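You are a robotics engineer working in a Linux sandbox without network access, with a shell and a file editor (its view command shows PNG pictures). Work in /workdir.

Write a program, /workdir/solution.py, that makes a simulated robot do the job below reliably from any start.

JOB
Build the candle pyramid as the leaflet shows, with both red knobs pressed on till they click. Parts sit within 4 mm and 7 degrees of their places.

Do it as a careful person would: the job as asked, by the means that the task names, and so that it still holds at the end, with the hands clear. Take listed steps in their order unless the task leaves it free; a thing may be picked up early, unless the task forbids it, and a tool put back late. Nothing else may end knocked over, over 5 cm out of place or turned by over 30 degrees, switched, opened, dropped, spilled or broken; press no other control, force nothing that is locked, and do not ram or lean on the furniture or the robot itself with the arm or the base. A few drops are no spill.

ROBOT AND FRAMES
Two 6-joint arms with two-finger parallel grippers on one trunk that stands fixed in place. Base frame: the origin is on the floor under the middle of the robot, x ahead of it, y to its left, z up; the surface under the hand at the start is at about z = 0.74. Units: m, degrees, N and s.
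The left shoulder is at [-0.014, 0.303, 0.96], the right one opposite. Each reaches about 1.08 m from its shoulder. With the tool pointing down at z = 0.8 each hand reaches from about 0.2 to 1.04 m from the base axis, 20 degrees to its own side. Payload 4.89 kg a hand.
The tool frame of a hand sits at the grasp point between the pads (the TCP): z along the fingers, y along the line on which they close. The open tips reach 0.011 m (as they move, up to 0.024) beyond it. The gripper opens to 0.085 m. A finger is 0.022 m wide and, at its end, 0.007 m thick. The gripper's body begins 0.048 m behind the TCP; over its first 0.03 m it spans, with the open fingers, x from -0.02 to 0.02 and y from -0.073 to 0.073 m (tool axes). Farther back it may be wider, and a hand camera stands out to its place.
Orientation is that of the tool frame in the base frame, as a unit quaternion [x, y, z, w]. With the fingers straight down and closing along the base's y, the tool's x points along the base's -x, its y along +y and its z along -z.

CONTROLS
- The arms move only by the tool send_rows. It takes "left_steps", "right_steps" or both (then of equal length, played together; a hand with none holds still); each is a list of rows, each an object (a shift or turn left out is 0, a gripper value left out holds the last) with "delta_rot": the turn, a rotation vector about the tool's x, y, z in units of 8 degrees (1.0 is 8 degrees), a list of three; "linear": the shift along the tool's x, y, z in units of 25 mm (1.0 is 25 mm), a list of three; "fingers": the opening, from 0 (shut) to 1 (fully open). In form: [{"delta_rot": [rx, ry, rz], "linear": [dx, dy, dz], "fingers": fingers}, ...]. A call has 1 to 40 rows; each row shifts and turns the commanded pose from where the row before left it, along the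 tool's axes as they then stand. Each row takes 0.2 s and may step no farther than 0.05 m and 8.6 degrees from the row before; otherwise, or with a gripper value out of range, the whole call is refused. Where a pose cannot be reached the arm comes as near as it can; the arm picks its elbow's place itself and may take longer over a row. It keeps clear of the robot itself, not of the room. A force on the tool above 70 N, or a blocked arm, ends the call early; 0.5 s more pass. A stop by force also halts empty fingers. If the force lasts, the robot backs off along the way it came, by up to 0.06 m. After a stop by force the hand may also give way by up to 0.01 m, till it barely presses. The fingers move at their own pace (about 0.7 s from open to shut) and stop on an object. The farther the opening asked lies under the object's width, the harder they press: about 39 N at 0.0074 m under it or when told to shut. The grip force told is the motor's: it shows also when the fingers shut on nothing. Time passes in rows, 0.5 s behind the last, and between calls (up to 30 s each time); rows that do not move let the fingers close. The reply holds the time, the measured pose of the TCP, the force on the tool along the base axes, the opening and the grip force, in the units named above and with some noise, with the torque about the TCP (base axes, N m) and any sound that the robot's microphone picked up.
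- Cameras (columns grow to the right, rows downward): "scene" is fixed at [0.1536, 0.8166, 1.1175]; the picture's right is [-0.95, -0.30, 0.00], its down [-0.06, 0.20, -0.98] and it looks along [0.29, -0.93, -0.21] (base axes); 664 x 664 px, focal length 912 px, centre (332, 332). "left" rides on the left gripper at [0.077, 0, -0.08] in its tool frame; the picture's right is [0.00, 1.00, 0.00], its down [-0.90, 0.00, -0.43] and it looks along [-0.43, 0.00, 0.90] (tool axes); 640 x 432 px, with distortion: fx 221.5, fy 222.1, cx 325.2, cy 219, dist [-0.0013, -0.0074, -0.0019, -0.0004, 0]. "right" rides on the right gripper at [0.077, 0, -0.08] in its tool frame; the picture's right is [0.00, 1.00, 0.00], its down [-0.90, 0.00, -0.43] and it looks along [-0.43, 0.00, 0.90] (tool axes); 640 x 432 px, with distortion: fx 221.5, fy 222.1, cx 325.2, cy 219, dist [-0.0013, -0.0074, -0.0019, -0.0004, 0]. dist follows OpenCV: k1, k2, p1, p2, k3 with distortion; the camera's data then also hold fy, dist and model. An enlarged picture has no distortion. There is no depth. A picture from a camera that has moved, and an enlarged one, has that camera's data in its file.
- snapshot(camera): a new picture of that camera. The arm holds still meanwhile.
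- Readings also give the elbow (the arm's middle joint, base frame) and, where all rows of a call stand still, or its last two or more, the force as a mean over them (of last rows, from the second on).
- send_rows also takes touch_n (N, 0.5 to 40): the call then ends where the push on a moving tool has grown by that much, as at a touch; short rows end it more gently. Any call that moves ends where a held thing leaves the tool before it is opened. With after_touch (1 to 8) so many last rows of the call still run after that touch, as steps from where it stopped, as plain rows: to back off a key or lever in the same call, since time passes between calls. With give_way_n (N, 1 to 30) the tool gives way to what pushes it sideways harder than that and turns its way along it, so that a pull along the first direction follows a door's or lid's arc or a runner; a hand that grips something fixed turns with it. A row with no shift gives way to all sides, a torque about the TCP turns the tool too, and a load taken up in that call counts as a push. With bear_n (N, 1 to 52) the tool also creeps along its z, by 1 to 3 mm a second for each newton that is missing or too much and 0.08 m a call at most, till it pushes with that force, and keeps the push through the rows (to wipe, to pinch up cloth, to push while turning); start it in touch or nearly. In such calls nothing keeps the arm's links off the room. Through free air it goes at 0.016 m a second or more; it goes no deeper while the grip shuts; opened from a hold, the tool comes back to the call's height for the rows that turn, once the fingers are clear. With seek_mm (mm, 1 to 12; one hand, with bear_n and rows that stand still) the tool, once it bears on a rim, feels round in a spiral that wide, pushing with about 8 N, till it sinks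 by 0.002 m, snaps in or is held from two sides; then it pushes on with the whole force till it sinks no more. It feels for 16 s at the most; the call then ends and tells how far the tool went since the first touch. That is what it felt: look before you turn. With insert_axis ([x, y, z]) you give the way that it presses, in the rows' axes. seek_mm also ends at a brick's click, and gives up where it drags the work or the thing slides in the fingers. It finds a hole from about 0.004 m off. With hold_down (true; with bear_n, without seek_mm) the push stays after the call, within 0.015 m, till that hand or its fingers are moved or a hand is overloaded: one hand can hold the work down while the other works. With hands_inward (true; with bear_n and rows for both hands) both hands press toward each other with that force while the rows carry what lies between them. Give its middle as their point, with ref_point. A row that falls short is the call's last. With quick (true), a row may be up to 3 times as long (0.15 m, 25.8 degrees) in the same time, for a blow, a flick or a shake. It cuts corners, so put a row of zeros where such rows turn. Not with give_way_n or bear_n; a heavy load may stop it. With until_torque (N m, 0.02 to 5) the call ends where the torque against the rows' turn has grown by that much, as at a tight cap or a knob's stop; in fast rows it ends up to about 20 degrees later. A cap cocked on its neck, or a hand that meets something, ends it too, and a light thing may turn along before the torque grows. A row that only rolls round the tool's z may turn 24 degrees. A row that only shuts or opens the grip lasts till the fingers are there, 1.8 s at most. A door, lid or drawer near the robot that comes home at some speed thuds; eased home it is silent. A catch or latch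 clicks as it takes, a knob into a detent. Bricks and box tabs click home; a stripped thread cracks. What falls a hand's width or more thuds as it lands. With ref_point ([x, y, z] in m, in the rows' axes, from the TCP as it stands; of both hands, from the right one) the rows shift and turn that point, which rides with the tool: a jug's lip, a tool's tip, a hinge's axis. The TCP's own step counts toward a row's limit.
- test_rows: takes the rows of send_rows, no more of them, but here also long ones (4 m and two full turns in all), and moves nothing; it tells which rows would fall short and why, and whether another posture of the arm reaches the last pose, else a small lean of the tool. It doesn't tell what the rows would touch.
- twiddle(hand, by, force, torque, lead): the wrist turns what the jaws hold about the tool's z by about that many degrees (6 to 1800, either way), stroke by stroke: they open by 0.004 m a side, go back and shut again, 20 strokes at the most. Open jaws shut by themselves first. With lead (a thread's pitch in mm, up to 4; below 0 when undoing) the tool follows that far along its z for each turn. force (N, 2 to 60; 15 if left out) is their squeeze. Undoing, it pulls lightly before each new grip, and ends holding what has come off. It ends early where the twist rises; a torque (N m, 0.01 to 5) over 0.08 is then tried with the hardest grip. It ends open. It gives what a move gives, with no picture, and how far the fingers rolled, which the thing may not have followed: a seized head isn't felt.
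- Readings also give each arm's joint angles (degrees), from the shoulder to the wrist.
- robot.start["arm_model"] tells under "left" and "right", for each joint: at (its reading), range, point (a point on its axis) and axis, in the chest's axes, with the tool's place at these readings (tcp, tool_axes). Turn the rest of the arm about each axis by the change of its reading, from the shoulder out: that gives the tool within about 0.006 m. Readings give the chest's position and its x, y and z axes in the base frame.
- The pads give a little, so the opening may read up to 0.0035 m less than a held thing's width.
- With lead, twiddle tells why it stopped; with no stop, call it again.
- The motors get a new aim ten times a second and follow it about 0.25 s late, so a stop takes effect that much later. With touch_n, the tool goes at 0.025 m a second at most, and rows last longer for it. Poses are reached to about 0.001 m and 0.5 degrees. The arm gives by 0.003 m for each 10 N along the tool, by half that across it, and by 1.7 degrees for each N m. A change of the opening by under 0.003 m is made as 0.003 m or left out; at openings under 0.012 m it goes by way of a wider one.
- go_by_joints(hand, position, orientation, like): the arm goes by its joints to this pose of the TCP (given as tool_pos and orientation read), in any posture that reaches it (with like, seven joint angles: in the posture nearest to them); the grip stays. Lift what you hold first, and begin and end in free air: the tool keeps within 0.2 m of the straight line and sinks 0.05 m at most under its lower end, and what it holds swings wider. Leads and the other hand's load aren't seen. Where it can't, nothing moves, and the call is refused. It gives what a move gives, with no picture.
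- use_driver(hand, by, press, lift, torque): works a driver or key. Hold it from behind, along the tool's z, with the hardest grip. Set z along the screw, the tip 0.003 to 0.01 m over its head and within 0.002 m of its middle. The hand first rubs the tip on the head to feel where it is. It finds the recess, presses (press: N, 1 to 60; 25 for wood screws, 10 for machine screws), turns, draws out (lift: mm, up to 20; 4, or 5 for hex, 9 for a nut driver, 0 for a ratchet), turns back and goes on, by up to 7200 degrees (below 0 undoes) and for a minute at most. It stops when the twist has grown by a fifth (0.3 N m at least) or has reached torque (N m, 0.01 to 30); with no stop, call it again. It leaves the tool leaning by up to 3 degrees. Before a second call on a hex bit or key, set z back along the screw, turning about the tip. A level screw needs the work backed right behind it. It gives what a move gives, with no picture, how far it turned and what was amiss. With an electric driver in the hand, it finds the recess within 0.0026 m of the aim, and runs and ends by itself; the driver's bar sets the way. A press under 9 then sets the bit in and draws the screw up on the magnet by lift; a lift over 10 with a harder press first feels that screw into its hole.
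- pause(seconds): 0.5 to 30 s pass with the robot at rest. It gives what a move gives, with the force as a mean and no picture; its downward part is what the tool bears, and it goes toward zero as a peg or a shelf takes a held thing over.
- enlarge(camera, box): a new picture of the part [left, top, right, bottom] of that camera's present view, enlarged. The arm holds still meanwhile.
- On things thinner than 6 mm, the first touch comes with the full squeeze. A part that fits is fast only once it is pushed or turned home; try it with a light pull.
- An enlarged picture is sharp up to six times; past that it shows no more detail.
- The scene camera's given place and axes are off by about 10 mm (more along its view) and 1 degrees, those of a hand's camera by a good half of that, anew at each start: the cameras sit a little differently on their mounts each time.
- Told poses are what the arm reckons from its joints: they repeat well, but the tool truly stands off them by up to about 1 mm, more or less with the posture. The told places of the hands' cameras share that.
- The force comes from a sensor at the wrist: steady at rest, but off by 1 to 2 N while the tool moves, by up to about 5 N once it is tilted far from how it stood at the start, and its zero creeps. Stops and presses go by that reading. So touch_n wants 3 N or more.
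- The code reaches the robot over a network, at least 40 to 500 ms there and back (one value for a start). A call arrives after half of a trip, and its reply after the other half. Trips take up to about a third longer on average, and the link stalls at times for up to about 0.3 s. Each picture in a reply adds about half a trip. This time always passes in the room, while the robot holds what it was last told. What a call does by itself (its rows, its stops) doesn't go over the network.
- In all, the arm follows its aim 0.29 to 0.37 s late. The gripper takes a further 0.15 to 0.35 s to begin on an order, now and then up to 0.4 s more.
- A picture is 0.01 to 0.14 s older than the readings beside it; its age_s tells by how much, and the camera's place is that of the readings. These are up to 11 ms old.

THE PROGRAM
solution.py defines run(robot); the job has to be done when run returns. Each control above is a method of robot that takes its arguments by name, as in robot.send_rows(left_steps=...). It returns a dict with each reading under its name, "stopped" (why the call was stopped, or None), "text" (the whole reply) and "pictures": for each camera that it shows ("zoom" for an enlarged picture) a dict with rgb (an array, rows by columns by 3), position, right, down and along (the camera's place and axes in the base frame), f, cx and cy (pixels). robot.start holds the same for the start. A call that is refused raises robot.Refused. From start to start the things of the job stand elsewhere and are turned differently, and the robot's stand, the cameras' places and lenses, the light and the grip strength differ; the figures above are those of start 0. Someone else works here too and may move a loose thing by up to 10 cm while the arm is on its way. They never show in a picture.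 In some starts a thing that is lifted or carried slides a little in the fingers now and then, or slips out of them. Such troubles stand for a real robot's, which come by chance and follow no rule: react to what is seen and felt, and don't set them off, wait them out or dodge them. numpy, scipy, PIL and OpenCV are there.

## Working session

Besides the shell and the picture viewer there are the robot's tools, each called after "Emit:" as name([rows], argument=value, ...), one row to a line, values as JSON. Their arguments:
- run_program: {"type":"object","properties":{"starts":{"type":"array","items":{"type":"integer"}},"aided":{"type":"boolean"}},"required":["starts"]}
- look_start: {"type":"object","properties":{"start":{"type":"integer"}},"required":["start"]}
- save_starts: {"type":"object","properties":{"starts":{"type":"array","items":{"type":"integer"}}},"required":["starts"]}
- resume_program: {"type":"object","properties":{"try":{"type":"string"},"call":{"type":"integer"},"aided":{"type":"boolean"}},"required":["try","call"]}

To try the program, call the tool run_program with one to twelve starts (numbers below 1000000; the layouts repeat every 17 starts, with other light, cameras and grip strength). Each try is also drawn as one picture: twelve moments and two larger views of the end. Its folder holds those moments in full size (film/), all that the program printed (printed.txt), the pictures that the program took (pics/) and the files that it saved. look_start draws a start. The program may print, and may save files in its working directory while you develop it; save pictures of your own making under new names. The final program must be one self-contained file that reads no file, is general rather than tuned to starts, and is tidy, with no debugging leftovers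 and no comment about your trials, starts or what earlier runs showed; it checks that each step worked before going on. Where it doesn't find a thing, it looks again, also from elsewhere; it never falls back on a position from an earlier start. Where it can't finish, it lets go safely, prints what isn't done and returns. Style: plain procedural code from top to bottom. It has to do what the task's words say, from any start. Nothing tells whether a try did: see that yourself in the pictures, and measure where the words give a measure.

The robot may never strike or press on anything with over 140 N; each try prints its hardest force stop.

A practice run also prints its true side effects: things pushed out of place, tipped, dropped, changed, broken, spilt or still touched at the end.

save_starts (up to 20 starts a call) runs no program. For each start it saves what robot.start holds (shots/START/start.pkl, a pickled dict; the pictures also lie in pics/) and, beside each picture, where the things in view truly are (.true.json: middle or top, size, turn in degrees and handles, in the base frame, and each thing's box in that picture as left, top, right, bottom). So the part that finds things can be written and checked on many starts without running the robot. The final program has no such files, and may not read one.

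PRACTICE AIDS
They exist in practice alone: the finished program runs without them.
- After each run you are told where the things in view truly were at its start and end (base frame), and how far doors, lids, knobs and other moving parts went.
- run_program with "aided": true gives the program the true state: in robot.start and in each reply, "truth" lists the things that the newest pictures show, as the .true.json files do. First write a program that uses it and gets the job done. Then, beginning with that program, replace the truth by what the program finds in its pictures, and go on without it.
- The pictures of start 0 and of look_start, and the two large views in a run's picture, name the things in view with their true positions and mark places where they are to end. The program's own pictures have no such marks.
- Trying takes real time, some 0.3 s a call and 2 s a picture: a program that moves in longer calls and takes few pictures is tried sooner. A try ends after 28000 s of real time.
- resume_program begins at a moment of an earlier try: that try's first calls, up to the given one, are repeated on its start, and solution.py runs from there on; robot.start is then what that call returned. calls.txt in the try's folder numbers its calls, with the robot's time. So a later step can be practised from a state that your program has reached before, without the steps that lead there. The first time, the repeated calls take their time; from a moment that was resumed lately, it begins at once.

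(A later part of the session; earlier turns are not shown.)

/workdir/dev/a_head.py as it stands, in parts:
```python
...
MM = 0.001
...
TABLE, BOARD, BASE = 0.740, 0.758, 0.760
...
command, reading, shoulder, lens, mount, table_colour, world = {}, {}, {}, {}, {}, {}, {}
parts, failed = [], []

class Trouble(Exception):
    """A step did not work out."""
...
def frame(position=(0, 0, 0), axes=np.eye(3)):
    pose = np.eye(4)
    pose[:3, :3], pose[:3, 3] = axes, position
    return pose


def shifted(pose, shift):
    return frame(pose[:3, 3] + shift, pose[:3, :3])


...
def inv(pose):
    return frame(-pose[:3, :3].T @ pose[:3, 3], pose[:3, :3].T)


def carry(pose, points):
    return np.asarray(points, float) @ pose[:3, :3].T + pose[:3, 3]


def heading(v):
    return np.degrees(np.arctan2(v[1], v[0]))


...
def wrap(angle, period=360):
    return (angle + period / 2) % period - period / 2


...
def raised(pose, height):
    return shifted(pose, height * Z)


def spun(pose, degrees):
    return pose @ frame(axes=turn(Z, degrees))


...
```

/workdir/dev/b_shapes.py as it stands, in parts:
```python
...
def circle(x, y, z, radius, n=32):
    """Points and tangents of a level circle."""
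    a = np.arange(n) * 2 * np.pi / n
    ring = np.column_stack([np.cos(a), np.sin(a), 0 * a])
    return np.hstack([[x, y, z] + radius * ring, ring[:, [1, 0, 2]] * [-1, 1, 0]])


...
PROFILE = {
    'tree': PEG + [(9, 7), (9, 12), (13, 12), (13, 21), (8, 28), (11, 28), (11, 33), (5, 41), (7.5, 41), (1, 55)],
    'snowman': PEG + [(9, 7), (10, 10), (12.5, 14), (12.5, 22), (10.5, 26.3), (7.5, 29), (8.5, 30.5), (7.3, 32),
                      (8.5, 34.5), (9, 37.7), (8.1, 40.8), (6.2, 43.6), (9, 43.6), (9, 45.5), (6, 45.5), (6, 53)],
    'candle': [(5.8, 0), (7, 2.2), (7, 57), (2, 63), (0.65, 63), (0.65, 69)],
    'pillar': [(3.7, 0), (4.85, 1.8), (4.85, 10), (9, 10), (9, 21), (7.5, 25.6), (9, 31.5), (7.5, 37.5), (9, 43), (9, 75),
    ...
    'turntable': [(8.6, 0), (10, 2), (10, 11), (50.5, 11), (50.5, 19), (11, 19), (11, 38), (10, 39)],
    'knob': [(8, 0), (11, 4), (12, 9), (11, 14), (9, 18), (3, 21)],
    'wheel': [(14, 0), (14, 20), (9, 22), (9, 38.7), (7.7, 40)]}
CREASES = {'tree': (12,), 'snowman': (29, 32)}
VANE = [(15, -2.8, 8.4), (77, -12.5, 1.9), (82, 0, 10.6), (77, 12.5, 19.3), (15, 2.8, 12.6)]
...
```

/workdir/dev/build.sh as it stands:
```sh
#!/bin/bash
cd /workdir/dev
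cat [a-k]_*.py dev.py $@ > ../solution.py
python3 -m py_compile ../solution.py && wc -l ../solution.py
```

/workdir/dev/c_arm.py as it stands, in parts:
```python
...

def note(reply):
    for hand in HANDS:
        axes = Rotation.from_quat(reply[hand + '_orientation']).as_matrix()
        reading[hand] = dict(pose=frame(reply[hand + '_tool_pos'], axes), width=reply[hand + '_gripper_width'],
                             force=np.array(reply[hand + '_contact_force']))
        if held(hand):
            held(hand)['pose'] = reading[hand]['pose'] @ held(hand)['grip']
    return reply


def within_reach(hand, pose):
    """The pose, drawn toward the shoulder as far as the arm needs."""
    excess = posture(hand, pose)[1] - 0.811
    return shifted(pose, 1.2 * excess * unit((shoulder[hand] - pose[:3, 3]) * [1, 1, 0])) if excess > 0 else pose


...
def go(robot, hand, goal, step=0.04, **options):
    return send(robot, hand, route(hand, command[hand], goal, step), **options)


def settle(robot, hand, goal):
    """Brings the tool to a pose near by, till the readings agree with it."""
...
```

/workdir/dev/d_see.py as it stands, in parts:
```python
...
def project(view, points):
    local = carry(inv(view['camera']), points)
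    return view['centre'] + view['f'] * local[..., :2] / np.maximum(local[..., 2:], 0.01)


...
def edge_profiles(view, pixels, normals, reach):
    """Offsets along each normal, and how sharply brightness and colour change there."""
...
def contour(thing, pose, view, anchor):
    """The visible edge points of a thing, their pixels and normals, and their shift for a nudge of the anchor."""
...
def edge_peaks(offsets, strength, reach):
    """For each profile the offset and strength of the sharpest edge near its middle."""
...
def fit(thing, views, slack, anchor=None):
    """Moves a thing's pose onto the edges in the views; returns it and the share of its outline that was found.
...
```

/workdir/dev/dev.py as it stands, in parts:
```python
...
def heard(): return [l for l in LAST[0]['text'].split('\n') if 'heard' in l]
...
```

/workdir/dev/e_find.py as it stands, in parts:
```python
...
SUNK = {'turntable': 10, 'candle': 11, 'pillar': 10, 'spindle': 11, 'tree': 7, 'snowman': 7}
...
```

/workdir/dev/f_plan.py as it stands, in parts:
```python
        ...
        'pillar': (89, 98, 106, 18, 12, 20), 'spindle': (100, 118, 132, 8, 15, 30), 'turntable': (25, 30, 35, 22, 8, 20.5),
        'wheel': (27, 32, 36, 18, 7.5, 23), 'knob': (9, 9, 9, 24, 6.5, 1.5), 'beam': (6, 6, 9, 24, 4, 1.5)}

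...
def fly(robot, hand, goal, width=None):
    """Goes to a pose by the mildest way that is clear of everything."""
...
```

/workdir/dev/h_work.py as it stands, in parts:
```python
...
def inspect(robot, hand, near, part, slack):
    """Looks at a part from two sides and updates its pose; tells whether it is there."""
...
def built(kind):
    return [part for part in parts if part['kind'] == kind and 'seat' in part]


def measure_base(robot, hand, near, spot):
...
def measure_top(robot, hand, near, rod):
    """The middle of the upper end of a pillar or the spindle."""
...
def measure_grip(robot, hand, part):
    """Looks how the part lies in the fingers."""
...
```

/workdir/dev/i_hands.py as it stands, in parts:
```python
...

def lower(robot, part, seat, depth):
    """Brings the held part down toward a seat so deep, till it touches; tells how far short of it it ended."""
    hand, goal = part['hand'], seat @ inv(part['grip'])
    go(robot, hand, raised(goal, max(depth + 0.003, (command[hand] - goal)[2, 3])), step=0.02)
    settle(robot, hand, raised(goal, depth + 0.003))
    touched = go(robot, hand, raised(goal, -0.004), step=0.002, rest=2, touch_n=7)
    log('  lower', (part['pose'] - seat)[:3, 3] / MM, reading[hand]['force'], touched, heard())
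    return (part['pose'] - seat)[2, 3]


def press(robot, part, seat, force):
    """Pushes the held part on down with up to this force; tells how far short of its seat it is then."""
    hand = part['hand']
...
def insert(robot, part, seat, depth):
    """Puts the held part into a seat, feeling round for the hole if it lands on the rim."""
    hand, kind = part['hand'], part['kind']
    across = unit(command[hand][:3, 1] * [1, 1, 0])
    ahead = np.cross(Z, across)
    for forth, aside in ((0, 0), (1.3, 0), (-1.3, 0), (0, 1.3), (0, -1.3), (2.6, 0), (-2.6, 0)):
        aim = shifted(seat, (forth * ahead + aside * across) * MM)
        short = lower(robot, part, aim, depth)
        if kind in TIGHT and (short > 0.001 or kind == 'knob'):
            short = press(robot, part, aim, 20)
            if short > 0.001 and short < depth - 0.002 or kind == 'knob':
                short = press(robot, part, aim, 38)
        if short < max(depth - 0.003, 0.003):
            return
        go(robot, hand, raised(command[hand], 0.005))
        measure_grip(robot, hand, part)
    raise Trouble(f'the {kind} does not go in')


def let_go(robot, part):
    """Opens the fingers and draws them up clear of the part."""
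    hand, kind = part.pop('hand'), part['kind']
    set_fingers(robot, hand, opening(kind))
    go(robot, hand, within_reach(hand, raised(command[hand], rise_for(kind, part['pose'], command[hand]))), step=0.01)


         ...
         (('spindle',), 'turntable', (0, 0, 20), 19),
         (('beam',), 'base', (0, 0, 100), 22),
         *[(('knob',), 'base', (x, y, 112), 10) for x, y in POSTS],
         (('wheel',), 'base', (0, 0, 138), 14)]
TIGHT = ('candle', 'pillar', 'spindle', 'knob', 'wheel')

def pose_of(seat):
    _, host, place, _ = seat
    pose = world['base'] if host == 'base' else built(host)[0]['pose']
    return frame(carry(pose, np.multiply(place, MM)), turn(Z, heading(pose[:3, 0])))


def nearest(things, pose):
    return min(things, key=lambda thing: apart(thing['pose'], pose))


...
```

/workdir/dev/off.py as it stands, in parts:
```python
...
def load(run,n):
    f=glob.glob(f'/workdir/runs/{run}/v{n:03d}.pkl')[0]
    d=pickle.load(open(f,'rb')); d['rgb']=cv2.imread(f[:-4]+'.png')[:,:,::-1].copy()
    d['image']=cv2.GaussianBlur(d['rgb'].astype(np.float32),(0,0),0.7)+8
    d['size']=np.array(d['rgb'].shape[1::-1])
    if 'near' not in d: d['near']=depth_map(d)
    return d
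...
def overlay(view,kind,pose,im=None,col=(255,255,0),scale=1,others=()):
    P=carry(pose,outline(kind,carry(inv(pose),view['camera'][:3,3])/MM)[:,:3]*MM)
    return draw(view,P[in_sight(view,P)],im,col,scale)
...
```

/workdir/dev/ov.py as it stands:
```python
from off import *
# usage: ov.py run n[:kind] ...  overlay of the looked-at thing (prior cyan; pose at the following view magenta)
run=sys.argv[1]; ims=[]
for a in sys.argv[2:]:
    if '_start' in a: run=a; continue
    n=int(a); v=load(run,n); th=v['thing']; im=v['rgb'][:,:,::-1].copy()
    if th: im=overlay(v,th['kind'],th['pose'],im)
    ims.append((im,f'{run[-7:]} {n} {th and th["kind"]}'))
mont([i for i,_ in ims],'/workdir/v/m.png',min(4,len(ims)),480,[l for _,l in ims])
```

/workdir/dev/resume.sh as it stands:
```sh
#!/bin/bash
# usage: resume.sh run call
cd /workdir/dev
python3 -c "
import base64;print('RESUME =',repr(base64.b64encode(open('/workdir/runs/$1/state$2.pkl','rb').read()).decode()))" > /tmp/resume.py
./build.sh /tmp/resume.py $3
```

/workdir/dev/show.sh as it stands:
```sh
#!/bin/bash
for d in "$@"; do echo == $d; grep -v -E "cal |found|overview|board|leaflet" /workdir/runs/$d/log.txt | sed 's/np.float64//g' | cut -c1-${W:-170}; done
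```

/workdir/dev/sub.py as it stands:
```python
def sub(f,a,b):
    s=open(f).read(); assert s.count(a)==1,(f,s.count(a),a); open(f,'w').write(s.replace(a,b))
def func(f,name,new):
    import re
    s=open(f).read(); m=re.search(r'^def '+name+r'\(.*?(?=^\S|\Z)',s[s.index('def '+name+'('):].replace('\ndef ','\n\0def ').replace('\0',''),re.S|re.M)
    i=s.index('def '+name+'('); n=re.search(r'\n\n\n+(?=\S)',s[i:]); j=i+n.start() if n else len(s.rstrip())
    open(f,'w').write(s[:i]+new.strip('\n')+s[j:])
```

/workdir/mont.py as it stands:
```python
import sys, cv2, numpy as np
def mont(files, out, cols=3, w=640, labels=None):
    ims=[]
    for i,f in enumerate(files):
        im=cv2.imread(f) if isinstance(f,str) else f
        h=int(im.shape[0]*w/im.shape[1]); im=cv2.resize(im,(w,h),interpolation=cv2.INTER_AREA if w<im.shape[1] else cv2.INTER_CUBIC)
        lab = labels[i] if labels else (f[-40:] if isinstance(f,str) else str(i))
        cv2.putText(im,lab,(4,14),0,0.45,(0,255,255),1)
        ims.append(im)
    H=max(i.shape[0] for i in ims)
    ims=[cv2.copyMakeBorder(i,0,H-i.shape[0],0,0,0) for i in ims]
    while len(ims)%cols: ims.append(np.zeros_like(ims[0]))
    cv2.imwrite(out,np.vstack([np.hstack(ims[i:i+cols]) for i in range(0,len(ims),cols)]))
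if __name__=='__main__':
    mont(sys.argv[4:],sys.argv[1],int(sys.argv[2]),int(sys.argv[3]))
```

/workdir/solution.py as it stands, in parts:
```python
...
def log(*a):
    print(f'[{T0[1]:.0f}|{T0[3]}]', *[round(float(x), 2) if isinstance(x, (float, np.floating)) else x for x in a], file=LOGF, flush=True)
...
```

View /workdir/v/m.png

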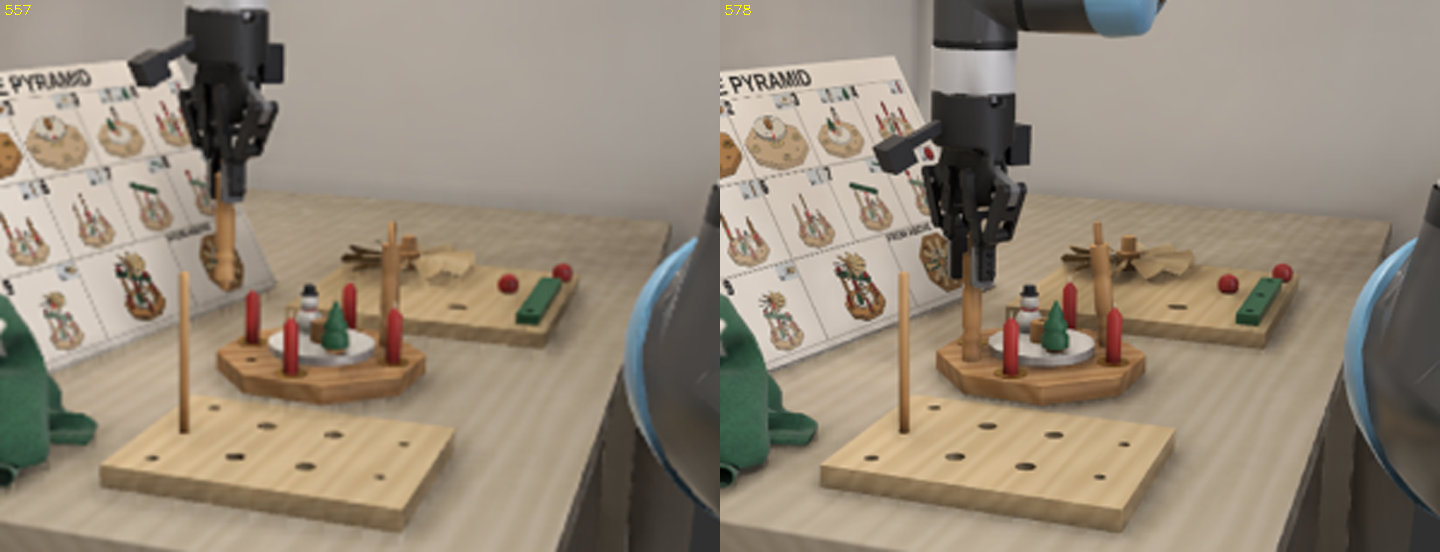

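```bash
cd /workdir/dev; cat > /tmp/e.py <<'EOF'
from sub import *
func('i_hands.py','press','''
def unload(robot, hand, idle):
    """Draws the tool up slowly till it no longer presses; idle is what the force read in free air."""
    for _ in range(5):
        push = reading[hand]['force'][2] - idle
        if push < 2.5:
            break
        go(robot, hand, raised(command[hand], push * 0.0003), step=0.002, rest=2)


def press(robot, part, seat, force):
    """Pushes the held part on down with up to this force; tells how far short of its seat it is then."""
    hand, short = part['hand'], (part['pose'] - seat)[2, 3]
    idle = reading[hand]['force'][2]
    touched = go(robot, hand, raised(command[hand], -short - 0.001 - force * 0.0003), step=0.0012, rest=2, touch_n=force)
    log('  press', force, (part['pose'] - seat)[:3, 3] / MM, reading[hand]['force'], touched, heard())
    unload(robot, hand, idle)
    log('   unloaded', (part['pose'] - seat)[:3, 3] / MM, reading[hand]['force'])
    return (part['pose'] - seat)[2, 3]
''')
func('i_hands.py','lower','''
def lower(robot, part, seat, depth):
    """Brings the held part down toward a seat so deep, till it touches; tells how far short of it it ended."""
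    hand, goal = part['hand'], seat @ inv(part['grip'])
    go(robot, hand, raised(goal, max(depth + 0.003, (command[hand] - goal)[2, 3])), step=0.02)
    settle(robot, hand, raised(goal, depth + 0.003))
    idle = reading[hand]['force'][2]
    touched = go(robot, hand, raised(goal, -0.003), step=0.002, rest=2, touch_n=7)
    log('  lower', (part['pose'] - seat)[:3, 3] / MM, reading[hand]['force'], touched, heard())
    unload(robot, hand, idle)
    return (part['pose'] - seat)[2, 3]
''')
sub('i_hands.py','''        if kind in TIGHT and (short > 0.001 or kind == 'knob'):
            short = press(robot, part, aim, 20)
            if short > 0.001 and short < depth - 0.002 or kind == 'knob':
                short = press(robot, part, aim, 38)
''','''        for force in (16, 26, 38):
            if kind in TIGHT and 0.0022 < short < depth - 0.0015:
                short = press(robot, part, aim, force)
''')
sub('i_hands.py',"TIGHT = ('candle', 'pillar', 'spindle', 'knob', 'wheel')","TIGHT = ('candle', 'pillar', 'spindle', 'knob')")
EOF
PYTHONPATH=. python3 /tmp/e.py; ./resume.sh 015_start0 416
```

```text
1468 ../solution.py
```

Emit:
resume_program(try="runs/015_start0", call=416)

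```text
start 0: the program ran to its end; ended at 657 s after 102 calls; force stops 0; side effects: pyramid beam is still touched; picture: runs/018_start0/film.png
truly, at the start (base frame, m): pyramid base middle [0.518, -0.315, 0.751], turned 41.0 degrees; thin candle middle [0.442, -0.045, 0.778], turned -90.0 degrees; thin candle middle [0.442, -0.115, 0.778], turned -90.0 degrees; thin candle middle [0.498, -0.045, 0.778], turned -90.0 degrees; thin candle middle [0.498, -0.115, 0.778], turned -90.0 degrees; turned pillar middle [0.555, -0.02, 0.814], turned -90.0 degrees; turned pillar middle [0.555, -0.14, 0.814], turned -90.0 degrees; wooden tree middle [0.302, -0.012, 0.752], turned 87.0 degrees; wooden snowman middle [0.652, -0.155, 0.751], turned 86.0 degrees; thin spindle middle [0.555, -0.08, 0.817], turned -90.0 degrees; white turntable middle [0.435, -0.535, 0.767], turned -90.0 degrees; green beam middle [0.352, -0.575, 0.764], turned -90.0 degrees; vane wheel middle [0.531, -0.691, 0.778], turned 93.0 degrees; round knob middle [0.395, -0.618, 0.768], turned 126.0 degrees; round knob middle [0.345, -0.697, 0.768], turned -114.0 degrees; green t-shirt middle [0.729, -0.04, 0.775], its own corners (two of the hem, then the upper outer ends) [[0.631, -0.061, 0.742], [0.721, -0.075, 0.741], [0.8, -0.11, 0.741], [0.694, 0.058, 0.741]], the middle of its top edge [0.826, -0.001, 0.748], 22% lying open
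truly, at the end (base frame, m): pyramid base middle [0.518, -0.315, 0.751], turned 41.0 degrees; thin candle middle [0.513, -0.387, 0.781], turned 131.0 degrees; thin candle middle [0.59, -0.32, 0.781], turned -109.0 degrees; thin candle middle [0.524, -0.242, 0.781], turned 161.0 degrees; thin candle middle [0.447, -0.309, 0.781], turned 123.0 degrees; turned pillar middle [0.571, -0.269, 0.816], turned -109.0 degrees; turned pillar middle [0.465, -0.361, 0.816], turned -124.0 degrees; wooden tree middle [0.497, -0.289, 0.791], turned -170.0 degrees; wooden snowman middle [0.54, -0.339, 0.791], turned -140.0 degrees; thin spindle middle [0.518, -0.314, 0.841], turned -87.0 degrees; white turntable middle [0.518, -0.314, 0.771], turned -140.0 degrees; green beam middle [0.518, -0.315, 0.939], turned 41.0 degrees; vane wheel middle [0.531, -0.691, 0.778], turned 93.0 degrees; round knob middle [0.395, -0.618, 0.768], turned 126.0 degrees; round knob middle [0.345, -0.697, 0.768], turned -114.0 degrees; small peg board middle [0.47, -0.08, 0.749], turned -90.0 degrees
solution.py:1144: RuntimeWarning: Mean of empty slice.
  steepness = 90 - angle_between((tool @ CAMERA)[:3, 3] - focus.mean(0), Z)
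  ret = um.true_divide(
the base is not where it was
```

```bash
cd /workdir; W=220 ./dev/show.sh $(ls runs | tail -1)
```

```text
== 018_start0
[530|416] pillar (-70, 0, -10) right slant 0.0 firm 11.0 cost 0.02 
[537|423]   inspect pillar [81, 82] share 0.87 moved [-1.36 -0.28 -0.06] at [ 0.55 -0.02  0.75] tilt 0.13
[537|423] pillar (-70, 0, -10) right slant 0.0 firm 11.0 cost 0.02 
[549|431]   shut 17.3 [ 0.3 -1.8  0.1] [-0.66  0.63  0.34]
[552|433]    carry [[0.55, -0.02, 0.91], [0.55, -0.02, 0.91], [0.49, -0.06, 0.91], [0.57, -0.27, 0.91], [0.57, -0.27, 0.89]]
[559|440]   base [83, 84] share 0.79 moved [ 0.02 -0.51 -0.16] 0.1 0.02
[560|443]   grip loose 85 share 0.94 shift [ 1.82 -0.02 -0.51] foot [-0.6  -1.87 -0.52] turn [ 0.33 -0.05  0.  ]
[560|443]   grip tight 85 share 0.85 shift [0.26 0.01 0.65] foot [-0.26 -1.49  0.65] turn [ 0.36 -0.66  0.  ]
[570|449]   lower [ 0.38  0.24 -0.21] [ 0.  -1.3  1.2] True []
[578|457]   inspect pillar [86, 87] share 0.83 moved [0.18 0.37 0.33] at [ 0.57 -0.27  0.75] tilt 0.09
[578|457]   seated pillar [-70.38  -0.16  -9.67] -0.0
[578|457] spindle (0, 0, 20) right slant 0.0 firm 11.0 cost 0.0 
[584|464]   inspect spindle [88, 89] share 0.97 moved [-0.78 -0.26  0.35] at [ 0.55 -0.08  0.75] tilt 0.03
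[584|464] spindle (0, 0, 20) right slant 0.0 firm 11.0 cost 0.0 
[596|472]   shut 7.7 [ 0.6 -1.   0.6] [ 0.33  0.87 -0.21]
[598|474]    carry [[0.55, -0.08, 0.92], [0.55, -0.08, 0.96], [0.52, -0.31, 0.96], [0.52, -0.31, 0.94]]
[602|476]    carry [[0.52, -0.31, 0.94], [0.52, -0.31, 0.98], [0.52, -0.38, 0.98], [0.52, -0.38, 0.98]]
[604|479]    carry [[0.52, -0.38, 0.98], [0.52, -0.38, 0.98], [0.5, -0.27, 0.98], [0.46, -0.33, 0.98], [0.46, -0.33, 0.94]]
[607|481]   inspect turntable [90, 91] share 0.79 moved [ 0.64  0.53 -0.17] at [ 0.52 -0.31  0.75] tilt 0.31
[609|484]   grip loose 92 share 0.96 shift [-0.13  0.   -0.56] foot [ 0.39  0.46 -0.56] turn [ 0.03  0.23 -0.  ]
[609|484]   grip tight 92 share 0.95 shift [-0.14  0.   -0.52] foot [ 0.35  0.4  -0.52] turn [ 0.03  0.18 -0.  ]
[620|490]   lower [-0.11  0.58 -0.16] [ 0.1 -0.7  5.1] False []
[631|500]   inspect spindle [93, 94] share 0.92 moved [-0.18  1.04  0.23] at [ 0.52 -0.31  0.77] tilt 0.11
[631|500]   seated spindle [-0.51 -1.   11.79] 21.58
[631|500] beam (0, 0, 100) right slant 0.0 firm 7.0 cost 0.47 
[638|507]   inspect beam [95, 96] share 0.97 moved [-0.42  0.1   0.25] at [ 0.35 -0.57  0.76] tilt 0.21
[638|507] beam (0, 0, 100) right slant 0.0 firm 7.0 cost 0.34 
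[650|515]   shut 24.0 [-0.2 -0.6  0.6] [ 0.31 -0.09 -0.21]
[651|517]    carry [[0.35, -0.57, 0.81], [0.35, -0.57, 0.96], [0.52, -0.31, 0.96], [0.52, -0.31, 0.96]]
[656|518]   base [] share 0.0 moved [0. 0. 0.] -0.0 0.02
[656|518] TROUBLE the base is not where it was
[656|518] real 126.33
```

```bash
cd /workdir/dev; cat > /tmp/e.py <<'EOF'
from sub import *
func('i_hands.py','place','''
def measure_seat(robot, hand, near, seat):
    """Looks at what a seat is in or on, and gives the seat's pose."""
    host, depth, target = seat[1], seat[3] * MM, pose_of(seat)
    if host == 'base':
        measure_base(robot, hand, near, target[:3, 3] + depth * Z)
        return pose_of(seat)
    if host == 'turntable':
        if not inspect(robot, hand, near, built(host)[0], 1.5):
            raise Trouble('the turntable is not where it was')
        return pose_of(seat)
    rods = built('pillar') if seat[0] == ('beam',) else [nearest(built(host), target)]
    tops = [measure_top(robot, hand, near, rod) for rod in rods]
    off = wrap(heading(tops[0] - tops[1]) - heading(target[:3, 0]), 180) if len(tops) == 2 else 0
    return spun(frame(np.mean(tops, 0) - depth * Z, target[:3, :3]), off)


def place(robot, part, seat, plan):
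    """Carries the held part to its seat, measures both, and puts it in."""
    hand, kind, depth = part['hand'], part['kind'], seat[3] * MM
    over = within_reach(hand, raised(spun(pose_of(seat), plan['turned']) @ inv(part['grip']), depth + (0.05 if kind == 'beam' else 0.02)))
    fly(robot, hand, over)
    target = spun(measure_seat(robot, hand, over, seat), plan['turned'])
    if kind == 'beam':
        top = measure_top(robot, hand, over, built('spindle')[0])
    fly(robot, hand, over)
    measure_grip(robot, hand, part)
    if kind == 'beam':
        insert(robot, part, frame(top - 0.010 * Z, target[:3, :3]), 0.010)
    insert(robot, part, target, depth)
    let_go(robot, part)
    part.update(seat=seat, pose=spun(target, -plan['turned']), floor=target[2, 3] + (depth if kind in SUNK else 0))
    inspect(robot, hand, command[hand], part, 2)
    log('  seated', kind, carry(inv(world['base']), part['pose'][:3, 3]) / MM, wrap(heading(part['pose'][:3, 0]) - heading(world['base'][:3, 0])))
''')
sub('i_hands.py',"(('beam',), 'base',","(('beam',), 'pillar',")
sub('i_hands.py',"(('knob',), 'base',","(('knob',), 'pillar',")
sub('i_hands.py',"(('wheel',), 'base',","(('wheel',), 'spindle',")
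sub('i_hands.py',"pose = world['base'] if host == 'base' else built(host)[0]['pose']","pose = built(host)[0]['pose'] if host == 'turntable' else world['base']")
EOF
PYTHONPATH=. python3 /tmp/e.py; ls ../runs/018_start0/state*; head -3 ../runs/018_start0/calls.txt; tail -2 ../runs/018_start0/calls.txt; ./resume.sh 018_start0 500
```

```text
../runs/018_start0/state416.pkl
../runs/018_start0/state457.pkl
../runs/018_start0/state500.pkl
1 0.1 s enlarge
2 0.4 s enlarge
3 0.8 s test_rows
517 651.4 s test_rows
518 656.5 s send_rows
1473 ../solution.py
```

Emit:
resume_program(try="runs/018_start0", call=500)

```text
start 0: the program ran to its end; ended at 704 s after 66 calls; force stops 0; side effects: none; picture: runs/019_start0/film.png
truly, at the start (base frame, m): pyramid base middle [0.518, -0.315, 0.751], turned 41.0 degrees; thin candle middle [0.442, -0.045, 0.778], turned -90.0 degrees; thin candle middle [0.442, -0.115, 0.778], turned -90.0 degrees; thin candle middle [0.498, -0.045, 0.778], turned -90.0 degrees; thin candle middle [0.498, -0.115, 0.778], turned -90.0 degrees; turned pillar middle [0.555, -0.02, 0.814], turned -90.0 degrees; turned pillar middle [0.555, -0.14, 0.814], turned -90.0 degrees; wooden tree middle [0.302, -0.012, 0.752], turned 87.0 degrees; wooden snowman middle [0.652, -0.155, 0.751], turned 86.0 degrees; thin spindle middle [0.555, -0.08, 0.817], turned -90.0 degrees; white turntable middle [0.435, -0.535, 0.767], turned -90.0 degrees; green beam middle [0.352, -0.575, 0.764], turned -90.0 degrees; vane wheel middle [0.531, -0.691, 0.778], turned 93.0 degrees; round knob middle [0.395, -0.618, 0.768], turned 126.0 degrees; round knob middle [0.345, -0.697, 0.768], turned -114.0 degrees; green t-shirt middle [0.729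, -0.04, 0.775], its own corners (two of the hem, then the upper outer ends) [[0.631, -0.061, 0.742], [0.721, -0.075, 0.741], [0.8, -0.11, 0.741], [0.694, 0.058, 0.741]], the middle of its top edge [0.826, -0.001, 0.748], 22% lying open
truly, at the end (base frame, m): pyramid base middle [0.518, -0.315, 0.751], turned 41.0 degrees; thin candle middle [0.513, -0.387, 0.781], turned 131.0 degrees; thin candle middle [0.524, -0.242, 0.781], turned 161.0 degrees; thin candle middle [0.447, -0.309, 0.781], turned 123.0 degrees; turned pillar middle [0.571, -0.269, 0.816], turned -109.0 degrees; turned pillar middle [0.465, -0.361, 0.816], turned -124.0 degrees; wooden tree middle [0.497, -0.289, 0.791], turned -170.0 degrees; wooden snowman middle [0.539, -0.34, 0.791], turned -140.0 degrees; thin spindle middle [0.518, -0.315, 0.841], turned -87.0 degrees; white turntable middle [0.518, -0.315, 0.771], turned -140.0 degrees; green beam middle [0.519, -0.314, 0.866], turned 41.0 degrees; vane wheel middle [0.531, -0.691, 0.778], turned 93.0 degrees; round knob middle [0.395, -0.618, 0.768], turned 126.0 degrees; round knob middle [0.345, -0.697, 0.768], turned -114.0 degrees; large peg board middle [0.47, -0.605, 0.749], turned -90.0 degrees
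the knob is not where it was
```

```bash
cd /workdir; W=220 ./dev/show.sh $(ls runs | tail -1)
```

```text
== 019_start0
[631|500] beam (0, 0, 100) right slant 0.0 firm 7.0 cost 0.47 
[638|507]   inspect beam [95, 96] share 0.94 moved [-0.57  0.14  0.29] at [ 0.35 -0.57  0.76] tilt 0.31
[638|507] beam (0, 0, 100) right slant 0.0 firm 7.0 cost 0.33 
[649|515]   shut 24.0 [ 0.5 -0.8  0.2] [ 0.54  0.61 -0.45]
[651|517]    carry [[0.35, -0.57, 0.81], [0.35, -0.57, 0.96], [0.52, -0.31, 0.96], [0.52, -0.31, 0.96]]
[660|524]   top pillar [97, 98] share 0.86 moved [ 0.21  0.2  -0.31] tilt 0.07
[663|530]   top pillar [99, 100] share 0.68 moved [-0.08  0.49 -0.12] tilt 0.09
[667|536]   top spindle [101, 102] share 0.72 moved [-0.36  0.08 -0.03] tilt 0.06
[669|539]   grip loose 103 share 0.97 shift [-0.19  0.12 -2.45] foot [-0.21 -0.03 -2.45] turn [ 0.09 -0.14 -0.05]
[669|539]   grip tight 103 share 0.63 shift [-0.11  0.01 -0.62] foot [-0.18 -0.15 -0.62] turn [0.03 1.15 0.01]
[678|545]   lower [ 0.47  0.14 -3.94] [ 0.7 -0.4  0.3] False []
[688|551]   lower [ 0.83  0.21 -0.01] [-0.1 -0.3  1.9] True []
[696|559]   inspect beam [104, 105] share 1.0 moved [ 0.42  0.01 -0.18] at [ 0.52 -0.31  0.86] tilt 0.12
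[696|559]   seated beam [ -0.65  -0.16 100.05] -0.16
[696|559] knob (70, 0, 112) right slant 0.0 firm 6.5 cost 0.34 
[704|566]   inspect knob [106, 107] share 0.38 moved [-0.96  0.57  0.22] at [ 0.35 -0.7   0.76] tilt 0.06
[704|566] TROUBLE the knob is not where it was
[704|566] real 203.8
```

```bash
cd /workdir/dev; ls ../runs | tail -3; python3 ov.py 019_start0 103 105 106 107
```

```text
017_start0
018_start0
019_start0
```

View /workdir/v/m.png

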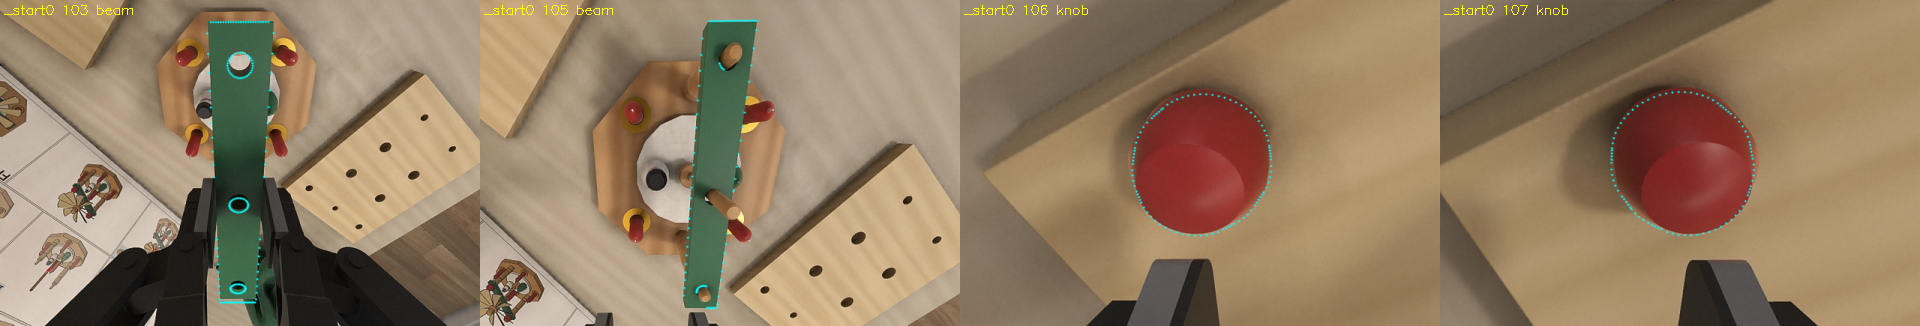

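```bash
cd /workdir/dev; cat > t22.py <<'EOF'
from off import *
ims=[]
for n in (106,107):
    v=load('019_start0',n); print(v['camera'][:3,3]-v['thing']['pose'][:3,3], v['f'], v['size'])
    c=project(v,carry(v['thing']['pose'],[[0,0,.01]]))[0].astype(int)
    im=v['rgb'][c[1]-130:c[1]+130,c[0]-130:c[0]+130,::-1]
    ims.append(cv2.resize(np.uint8(255*(im/255.)**.7),(560,560),interpolation=cv2.INTER_CUBIC))
# side views from the scene camera
for s in range(17):
    T=json.load(open(f'/workdir/shots/{s}/pics/000_scene.true.json'))['things']
    for t in T:
        if t['name']=='round knob': print(s,t.get('size'),t['box'] if 'box' in t else t)
mont(ims,'/workdir/v/m.png',2,560,['106','107'])
EOF
python3 t22.py | head -40
```

```text
[-0.0562  0.0754  0.1441] 1205.9 [640 435]
[-0.0959  0.0061  0.1439] 1219.1 [640 435]
0 [0.024, 0.024, 0.021] [444, 356, 459, 370]
0 [0.024, 0.024, 0.021] [482, 348, 496, 362]
1 [0.024, 0.024, 0.021] [355, 457, 374, 477]
1 [0.024, 0.024, 0.021] [349, 503, 369, 525]
2 [0.024, 0.024, 0.021] [382, 472, 401, 493]
2 [0.024, 0.024, 0.021] [405, 491, 425, 512]
3 [0.024, 0.024, 0.021] [557, 284, 575, 301]
3 [0.024, 0.024, 0.021] [574, 270, 591, 286]
4 [0.024, 0.024, 0.021] [470, 275, 488, 292]
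4 [0.024, 0.024, 0.021] [505, 262, 521, 278]
5 [0.024, 0.024, 0.021] [417, 533, 442, 559]
5 [0.024, 0.024, 0.021] [388, 570, 414, 598]
6 [0.024, 0.024, 0.021] [383, 443, 400, 460]
6 [0.024, 0.024, 0.021] [401, 467, 419, 486]
7 [0.024, 0.024, 0.021] [521, 508, 538, 525]
7 [0.024, 0.024, 0.021] [503, 532, 520, 549]
8 [0.024, 0.024, 0.021] [402, 456, 423, 478]
8 [0.024, 0.024, 0.021] [455, 481, 479, 505]
9 [0.024, 0.024, 0.021] [487, 298, 505, 316]
9 [0.024, 0.024, 0.021] [513, 279, 531, 296]
10 [0.024, 0.024, 0.021] [509, 283, 526, 300]
10 [0.024, 0.024, 0.021] [568, 271, 585, 287]
11 [0.024, 0.024, 0.021] [457, 290, 470, 303]
11 [0.024, 0.024, 0.021] [590, 311, 605, 325]
12 [0.024, 0.024, 0.021] [407, 460, 431, 484]
12 [0.024, 0.024, 0.021] [454, 481, 480, 508]
13 [0.024, 0.024, 0.021] [420, 317, 437, 333]
13 [0.024, 0.024, 0.021] [464, 309, 481, 325]
14 [0.024, 0.024, 0.021] [499, 314, 516, 330]
14 [0.024, 0.024, 0.021] [566, 306, 583, 322]
15 [0.024, 0.024, 0.021] [375, 487, 399, 511]
15 [0.024, 0.024, 0.021] [434, 529, 460, 557]
16 [0.024, 0.024, 0.021] [474, 476, 497, 499]
16 [0.024, 0.024, 0.021] [440, 441, 460, 461]
```

View /workdir/v/m.png

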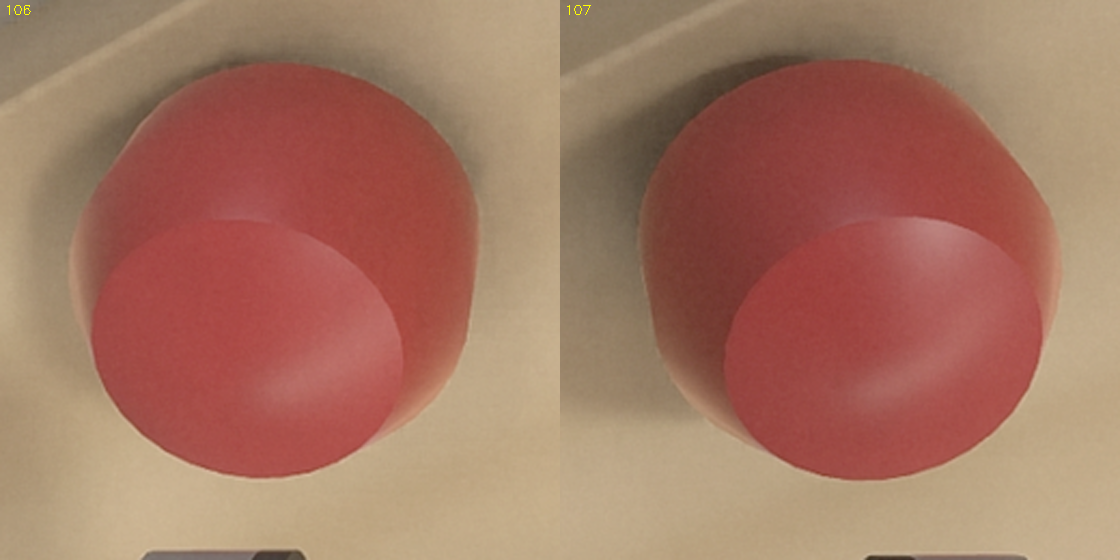

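```bash
cd /workdir/dev; cat > t22.py <<'EOF'
from off import *
from scipy.optimize import minimize
V=[load('019_start0',n) for n in (106,107)]
pose0=V[0]['thing']['pose']; pose0=frame([*pose0[:2,3],BOARD])
def prof(x): return [(x[2],0),(12,x[3]),(12,x[4]),(x[5],x[6]),(5,20.6),(1,21)]
def masks(v):
    im=v['image']; r=np.log(im[...,0]/im[...,1])-np.log(im[...,1]/im[...,2]); m=np.uint8(r>0.22)
    c=max(cv2.findContours(m,cv2.RETR_EXTERNAL,cv2.CHAIN_APPROX_NONE)[0],key=len)[:,0].astype(float); return c
C=[masks(v) for v in V]
def res(x):
    pose=shifted(pose0,np.r_[x[:2],x[7]]*MM); out=[]
    P=np.vstack([circle(0,0,z,r,120)[:,:3] for r,z in prof(x)])*MM
    for v,c in zip(V,C):
        h=cv2.convexHull(np.float32(project(v,carry(pose,P))*100))
        out+=[cv2.pointPolygonTest(h,(float(p[0]*100),float(p[1]*100)),True)/100-.5 for p in c[::3]]
    return np.r_[out,x[7]*3]
r=least_squares(res,[-1,.5,9,5,14,9,19,0],diff_step=None,x_scale=1,loss='soft_l1',jac=lambda x:np.array([(res(x+.05*e)-res(x-.05*e))/.1 for e in np.eye(8)]).T)
print(r.x,np.sqrt(np.mean(r.fun**2)))
PROFILE['knob']=prof(r.x); CREASES['knob']=(r.x[6],)
pose=shifted(pose0,np.r_[r.x[:2],r.x[7]]*MM); ims=[]
for v in V:
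    im=overlay(v,'knob',pose,scale=2); c=2*project(v,carry(pose,[[0,0,.01]]))[0].astype(int); ims.append(im[c[1]-260:c[1]+260,c[0]-260:c[0]+260])
print(fit(dict(kind='knob',pose=pose0),V,(3,3,.7,1,1,0)))
mont(ims,'/workdir/v/m.png',2,520,['106','107'])
EOF
python3 t22.py | head -40
```

```text
[-0.8307  0.6235 10.7022  6.8717  6.8717  9.2431 15.1882  3.2687] 1.3688739848946623
(array([[ 1.    , -0.    ,  0.0059,  0.3466],
       [-0.    ,  1.    ,  0.0026, -0.6969],
       [-0.0059, -0.0026,  1.    ,  0.7589],
       [ 0.    ,  0.    ,  0.    ,  1.    ]]), np.float64(0.30675410051482527))
```

View /workdir/v/m.png

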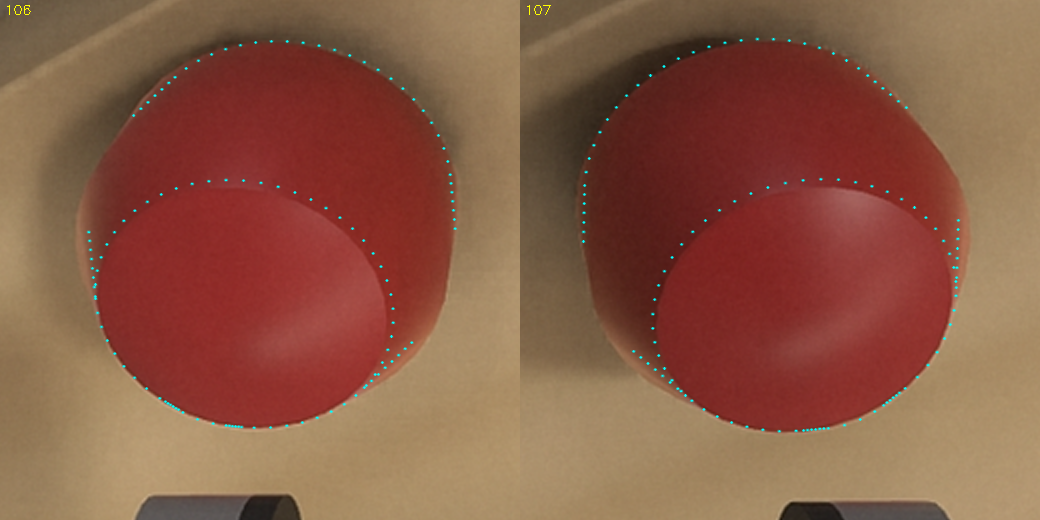

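```bash
cd /workdir/dev; cat > t22.py <<'EOF'
from off import *
V=[load('019_start0',n) for n in (106,107)]
pose0=V[0]['thing']['pose']; pose0=frame([*pose0[:2,3],BOARD])
def prof(x): return [(x[2],0),(x[3],x[4]),(x[5],x[6]),(4,20.6)]
def setx(x):
    PROFILE['knob']=prof(x); CREASES['knob']=(x[6],); return shifted(pose0,np.r_[x[:2],x[7]]*MM)
def pts(x,v):
    pose=setx(x); p,n,_=contour(dict(kind='knob'),pose,v,pose); return p,n
x=np.array([-.9,.6,9.5,12.1,11,8.7,19,0])
for reach in (6,5,4,3,2,2,2):
    E=[]
    for v in V:
        p,n=pts(x,v); m,s=edge_peaks(*edge_profiles(v,p,n,reach),reach); E.append((p+m[:,None]*n,n,np.clip((s-.008)/.03,0,1)))
    def res(x):
        out=[]
        for v,(q,n,w) in zip(V,E):
            p,nn=pts(x,v); d=cdist(q,p)+30*(1-abs(n@nn.T)); k=d.argmin(1); out+=list(w*((q-p[k])*nn[k]).sum(1))
        return np.r_[out,x[7]*3]
    r=least_squares(res,x,loss='soft_l1',f_scale=.5,jac=lambda x:np.array([(res(x+.1*e)-res(x-.1*e))/.2 for e in np.eye(8)]).T,max_nfev=8); x=r.x
    print(x,np.sqrt(np.mean(r.fun**2)))
pose=setx(x); ims=[]
for v in V:
    im=overlay(v,'knob',pose,scale=2); c=2*project(v,carry(pose,[[0,0,.01]]))[0].astype(int); ims.append(im[c[1]-260:c[1]+260,c[0]-260:c[0]+260])
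print(fit(dict(kind='knob',pose=pose0),V,(3,3,.7,1,1,0)))
mont(ims,'/workdir/v/m.png',2,520,['106','107'])
EOF
python3 t22.py | head -40
```

```text
[-0.8377  0.528   9.842  12.0445  9.5837  8.9596 17.9476  0.899 ] 2.068976282048531
[-0.8292  0.5492 11.2054 11.8661  7.1459  8.9643 14.4526  4.3597] 1.2949795171971779
[-0.8358  0.5427 11.2046 11.894   6.9855  8.9587 14.4954  4.327 ] 1.046489669153062
[-0.8166  0.5306 11.204  11.8878  7.1634  8.9646 14.4988  4.2833] 1.0030731294107385
[-0.8268  0.5341 11.1951 11.8942  7.1033  8.9643 14.5389  4.2731] 0.9876417118014726
[-0.8192  0.528  11.2061 11.8929  6.9985  8.9637 14.5067  4.2936] 1.0127214375108744
[-0.8169  0.5301 11.2052 11.8919  7.0687  8.9688 14.5009  4.2851] 1.0091001806224775
(array([[ 1.    , -0.    ,  0.0057,  0.3458],
       [-0.    ,  1.    ,  0.006 , -0.6963],
       [-0.0057, -0.006 ,  1.    ,  0.7612],
       [ 0.    ,  0.    ,  0.    ,  1.    ]]), np.float64(0.35315985130111527))
```

View /workdir/v/m.png

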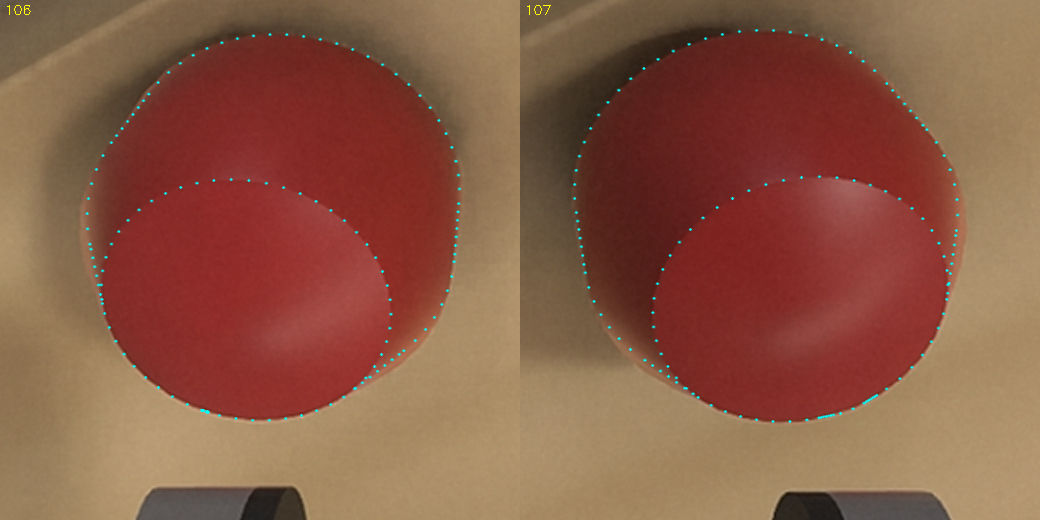

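```bash
cd /workdir/dev; python3 - <<'EOF'
s=open('t22.py').read()
s=s.replace("return [(x[2],0),(x[3],x[4]),(x[5],x[6]),(4,20.6)]","return [(7.5,0),(x[2],x[8]),(x[3],x[4]),(x[9],x[10]),(x[5],x[6]),(3,21)]")
s=s.replace("x=np.array([-.9,.6,9.5,12.1,11,8.7,19,0])","x=np.array([-.83,.53,11.2,12,10,8.96,18.8,0,4.3,11.6,14])").replace("np.eye(8)","np.eye(11)").replace("x[7]*3","x[7]*100").replace("(6,5,4,3,2,2,2)","(4,3,3,2,2)")
open('t22.py','w').write(s)
EOF
python3 t22.py | head -40
```

```text
[-0.8203  0.5267 11.2884 11.9171 12.0772  8.9629 18.7793  0.002   4.5109 11.8316 13.0461] 0.5333156287162304
[-0.8287  0.5318 11.2961 11.8916 11.9885  8.9573 18.8073  0.0003  4.5404 11.9167 12.8043] 0.4740234934748816
[-0.8284  0.5335 11.2915 11.9348 12.5361  8.9622 18.8064  0.0001  4.5338 11.8436 13.0509] 0.4701846760917118
[-0.8347  0.5329 11.2951 11.9311 12.5236  8.9594 18.8147  0.0006  4.5427 11.8511 13.1006] 0.4756579685915
[-0.8511  0.538  11.299  11.9308 12.7156  8.9606 18.8454 -0.0008  4.5821 11.7638 13.3474] 0.46574592802257025
(array([[ 1.    ,  0.    ,  0.001 ,  0.3451],
       [ 0.    ,  1.    , -0.002 , -0.696 ],
       [-0.001 ,  0.002 ,  1.    ,  0.758 ],
       [ 0.    ,  0.    ,  0.    ,  1.    ]]), np.float64(0.9367652321835359))
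```

View /workdir/v/m.png

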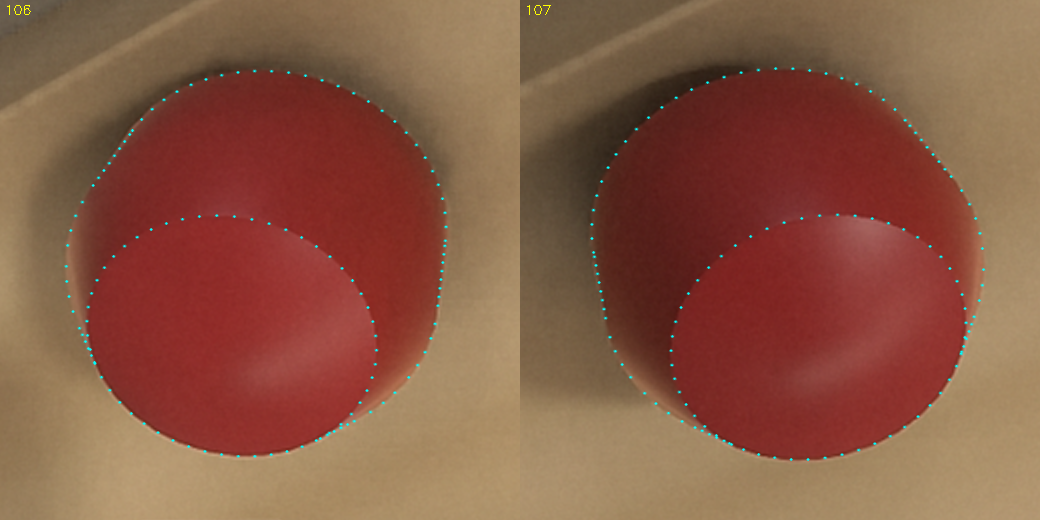

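```bash
cd /workdir/dev; cat > /tmp/e.py <<'EOF'
from sub import *
sub('b_shapes.py',"[(8, 0), (11, 4), (12, 9), (11, 14), (9, 18), (3, 21)]","[(8, 0), (11.3, 4.6), (12, 12.6), (9, 18.8), (3, 21)]")
sub('b_shapes.py',"'snowman': (29, 32)}","'snowman': (29, 32), 'knob': (18.8,)}")
sub('f_plan.py',"'knob': (9, 9, 9, 24, 6.5, 1.5)","'knob': (10, 11, 12, 24, 7, 3)")
sub('a_head.py',"parts, failed = [], []","parts, failed, sounds = [], [], []")
sub('c_arm.py',"def note(reply):\n","def note(reply):\n    sounds.extend(line for line in reply['text'].splitlines() if line.startswith('heard'))\n")
func('i_hands.py','press','''
def press(robot, hand, way, force):
    """Pushes down a little at a time, till the tool has gone this far, bears with this force or something clicks."""
    idle, end = reading[hand]['force'][2], reading[hand]['pose'][2, 3] - way
    sounds.clear()
    for _ in range(24):
        push = reading[hand]['force'][2] - idle
        log('   push', push, (reading[hand]['pose'][2, 3] - end) / MM, reading[hand]['force'][:2], sounds)
        if push > force or reading[hand]['pose'][2, 3] + push * 0.0001 < end or clicked():
            break
        go(robot, hand, raised(command[hand], -0.002), step=0.001, rest=2, touch_n=25)
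    unload(robot, hand, idle)
    log('   unloaded', (reading[hand]['pose'][2, 3] - end) / MM, reading[hand]['force'], sounds)


def clicked():
    return any('click' in sound for sound in sounds)
''')
sub('i_hands.py','''        for force in (16, 26, 38):
            if kind in TIGHT and 0.0022 < short < depth - 0.0015:
                short = press(robot, part, aim, force)
''','''        if kind in TIGHT and 0.0022 < short < depth - 0.0015 or kind == 'knob':
            press(robot, hand, short + 0.002 * (kind == 'knob'), 35)
            short = (part['pose'] - aim)[2, 3]
''')
EOF
PYTHONPATH=. python3 /tmp/e.py; ./resume.sh 019_start0 559
```

```text
1481 ../solution.py
```

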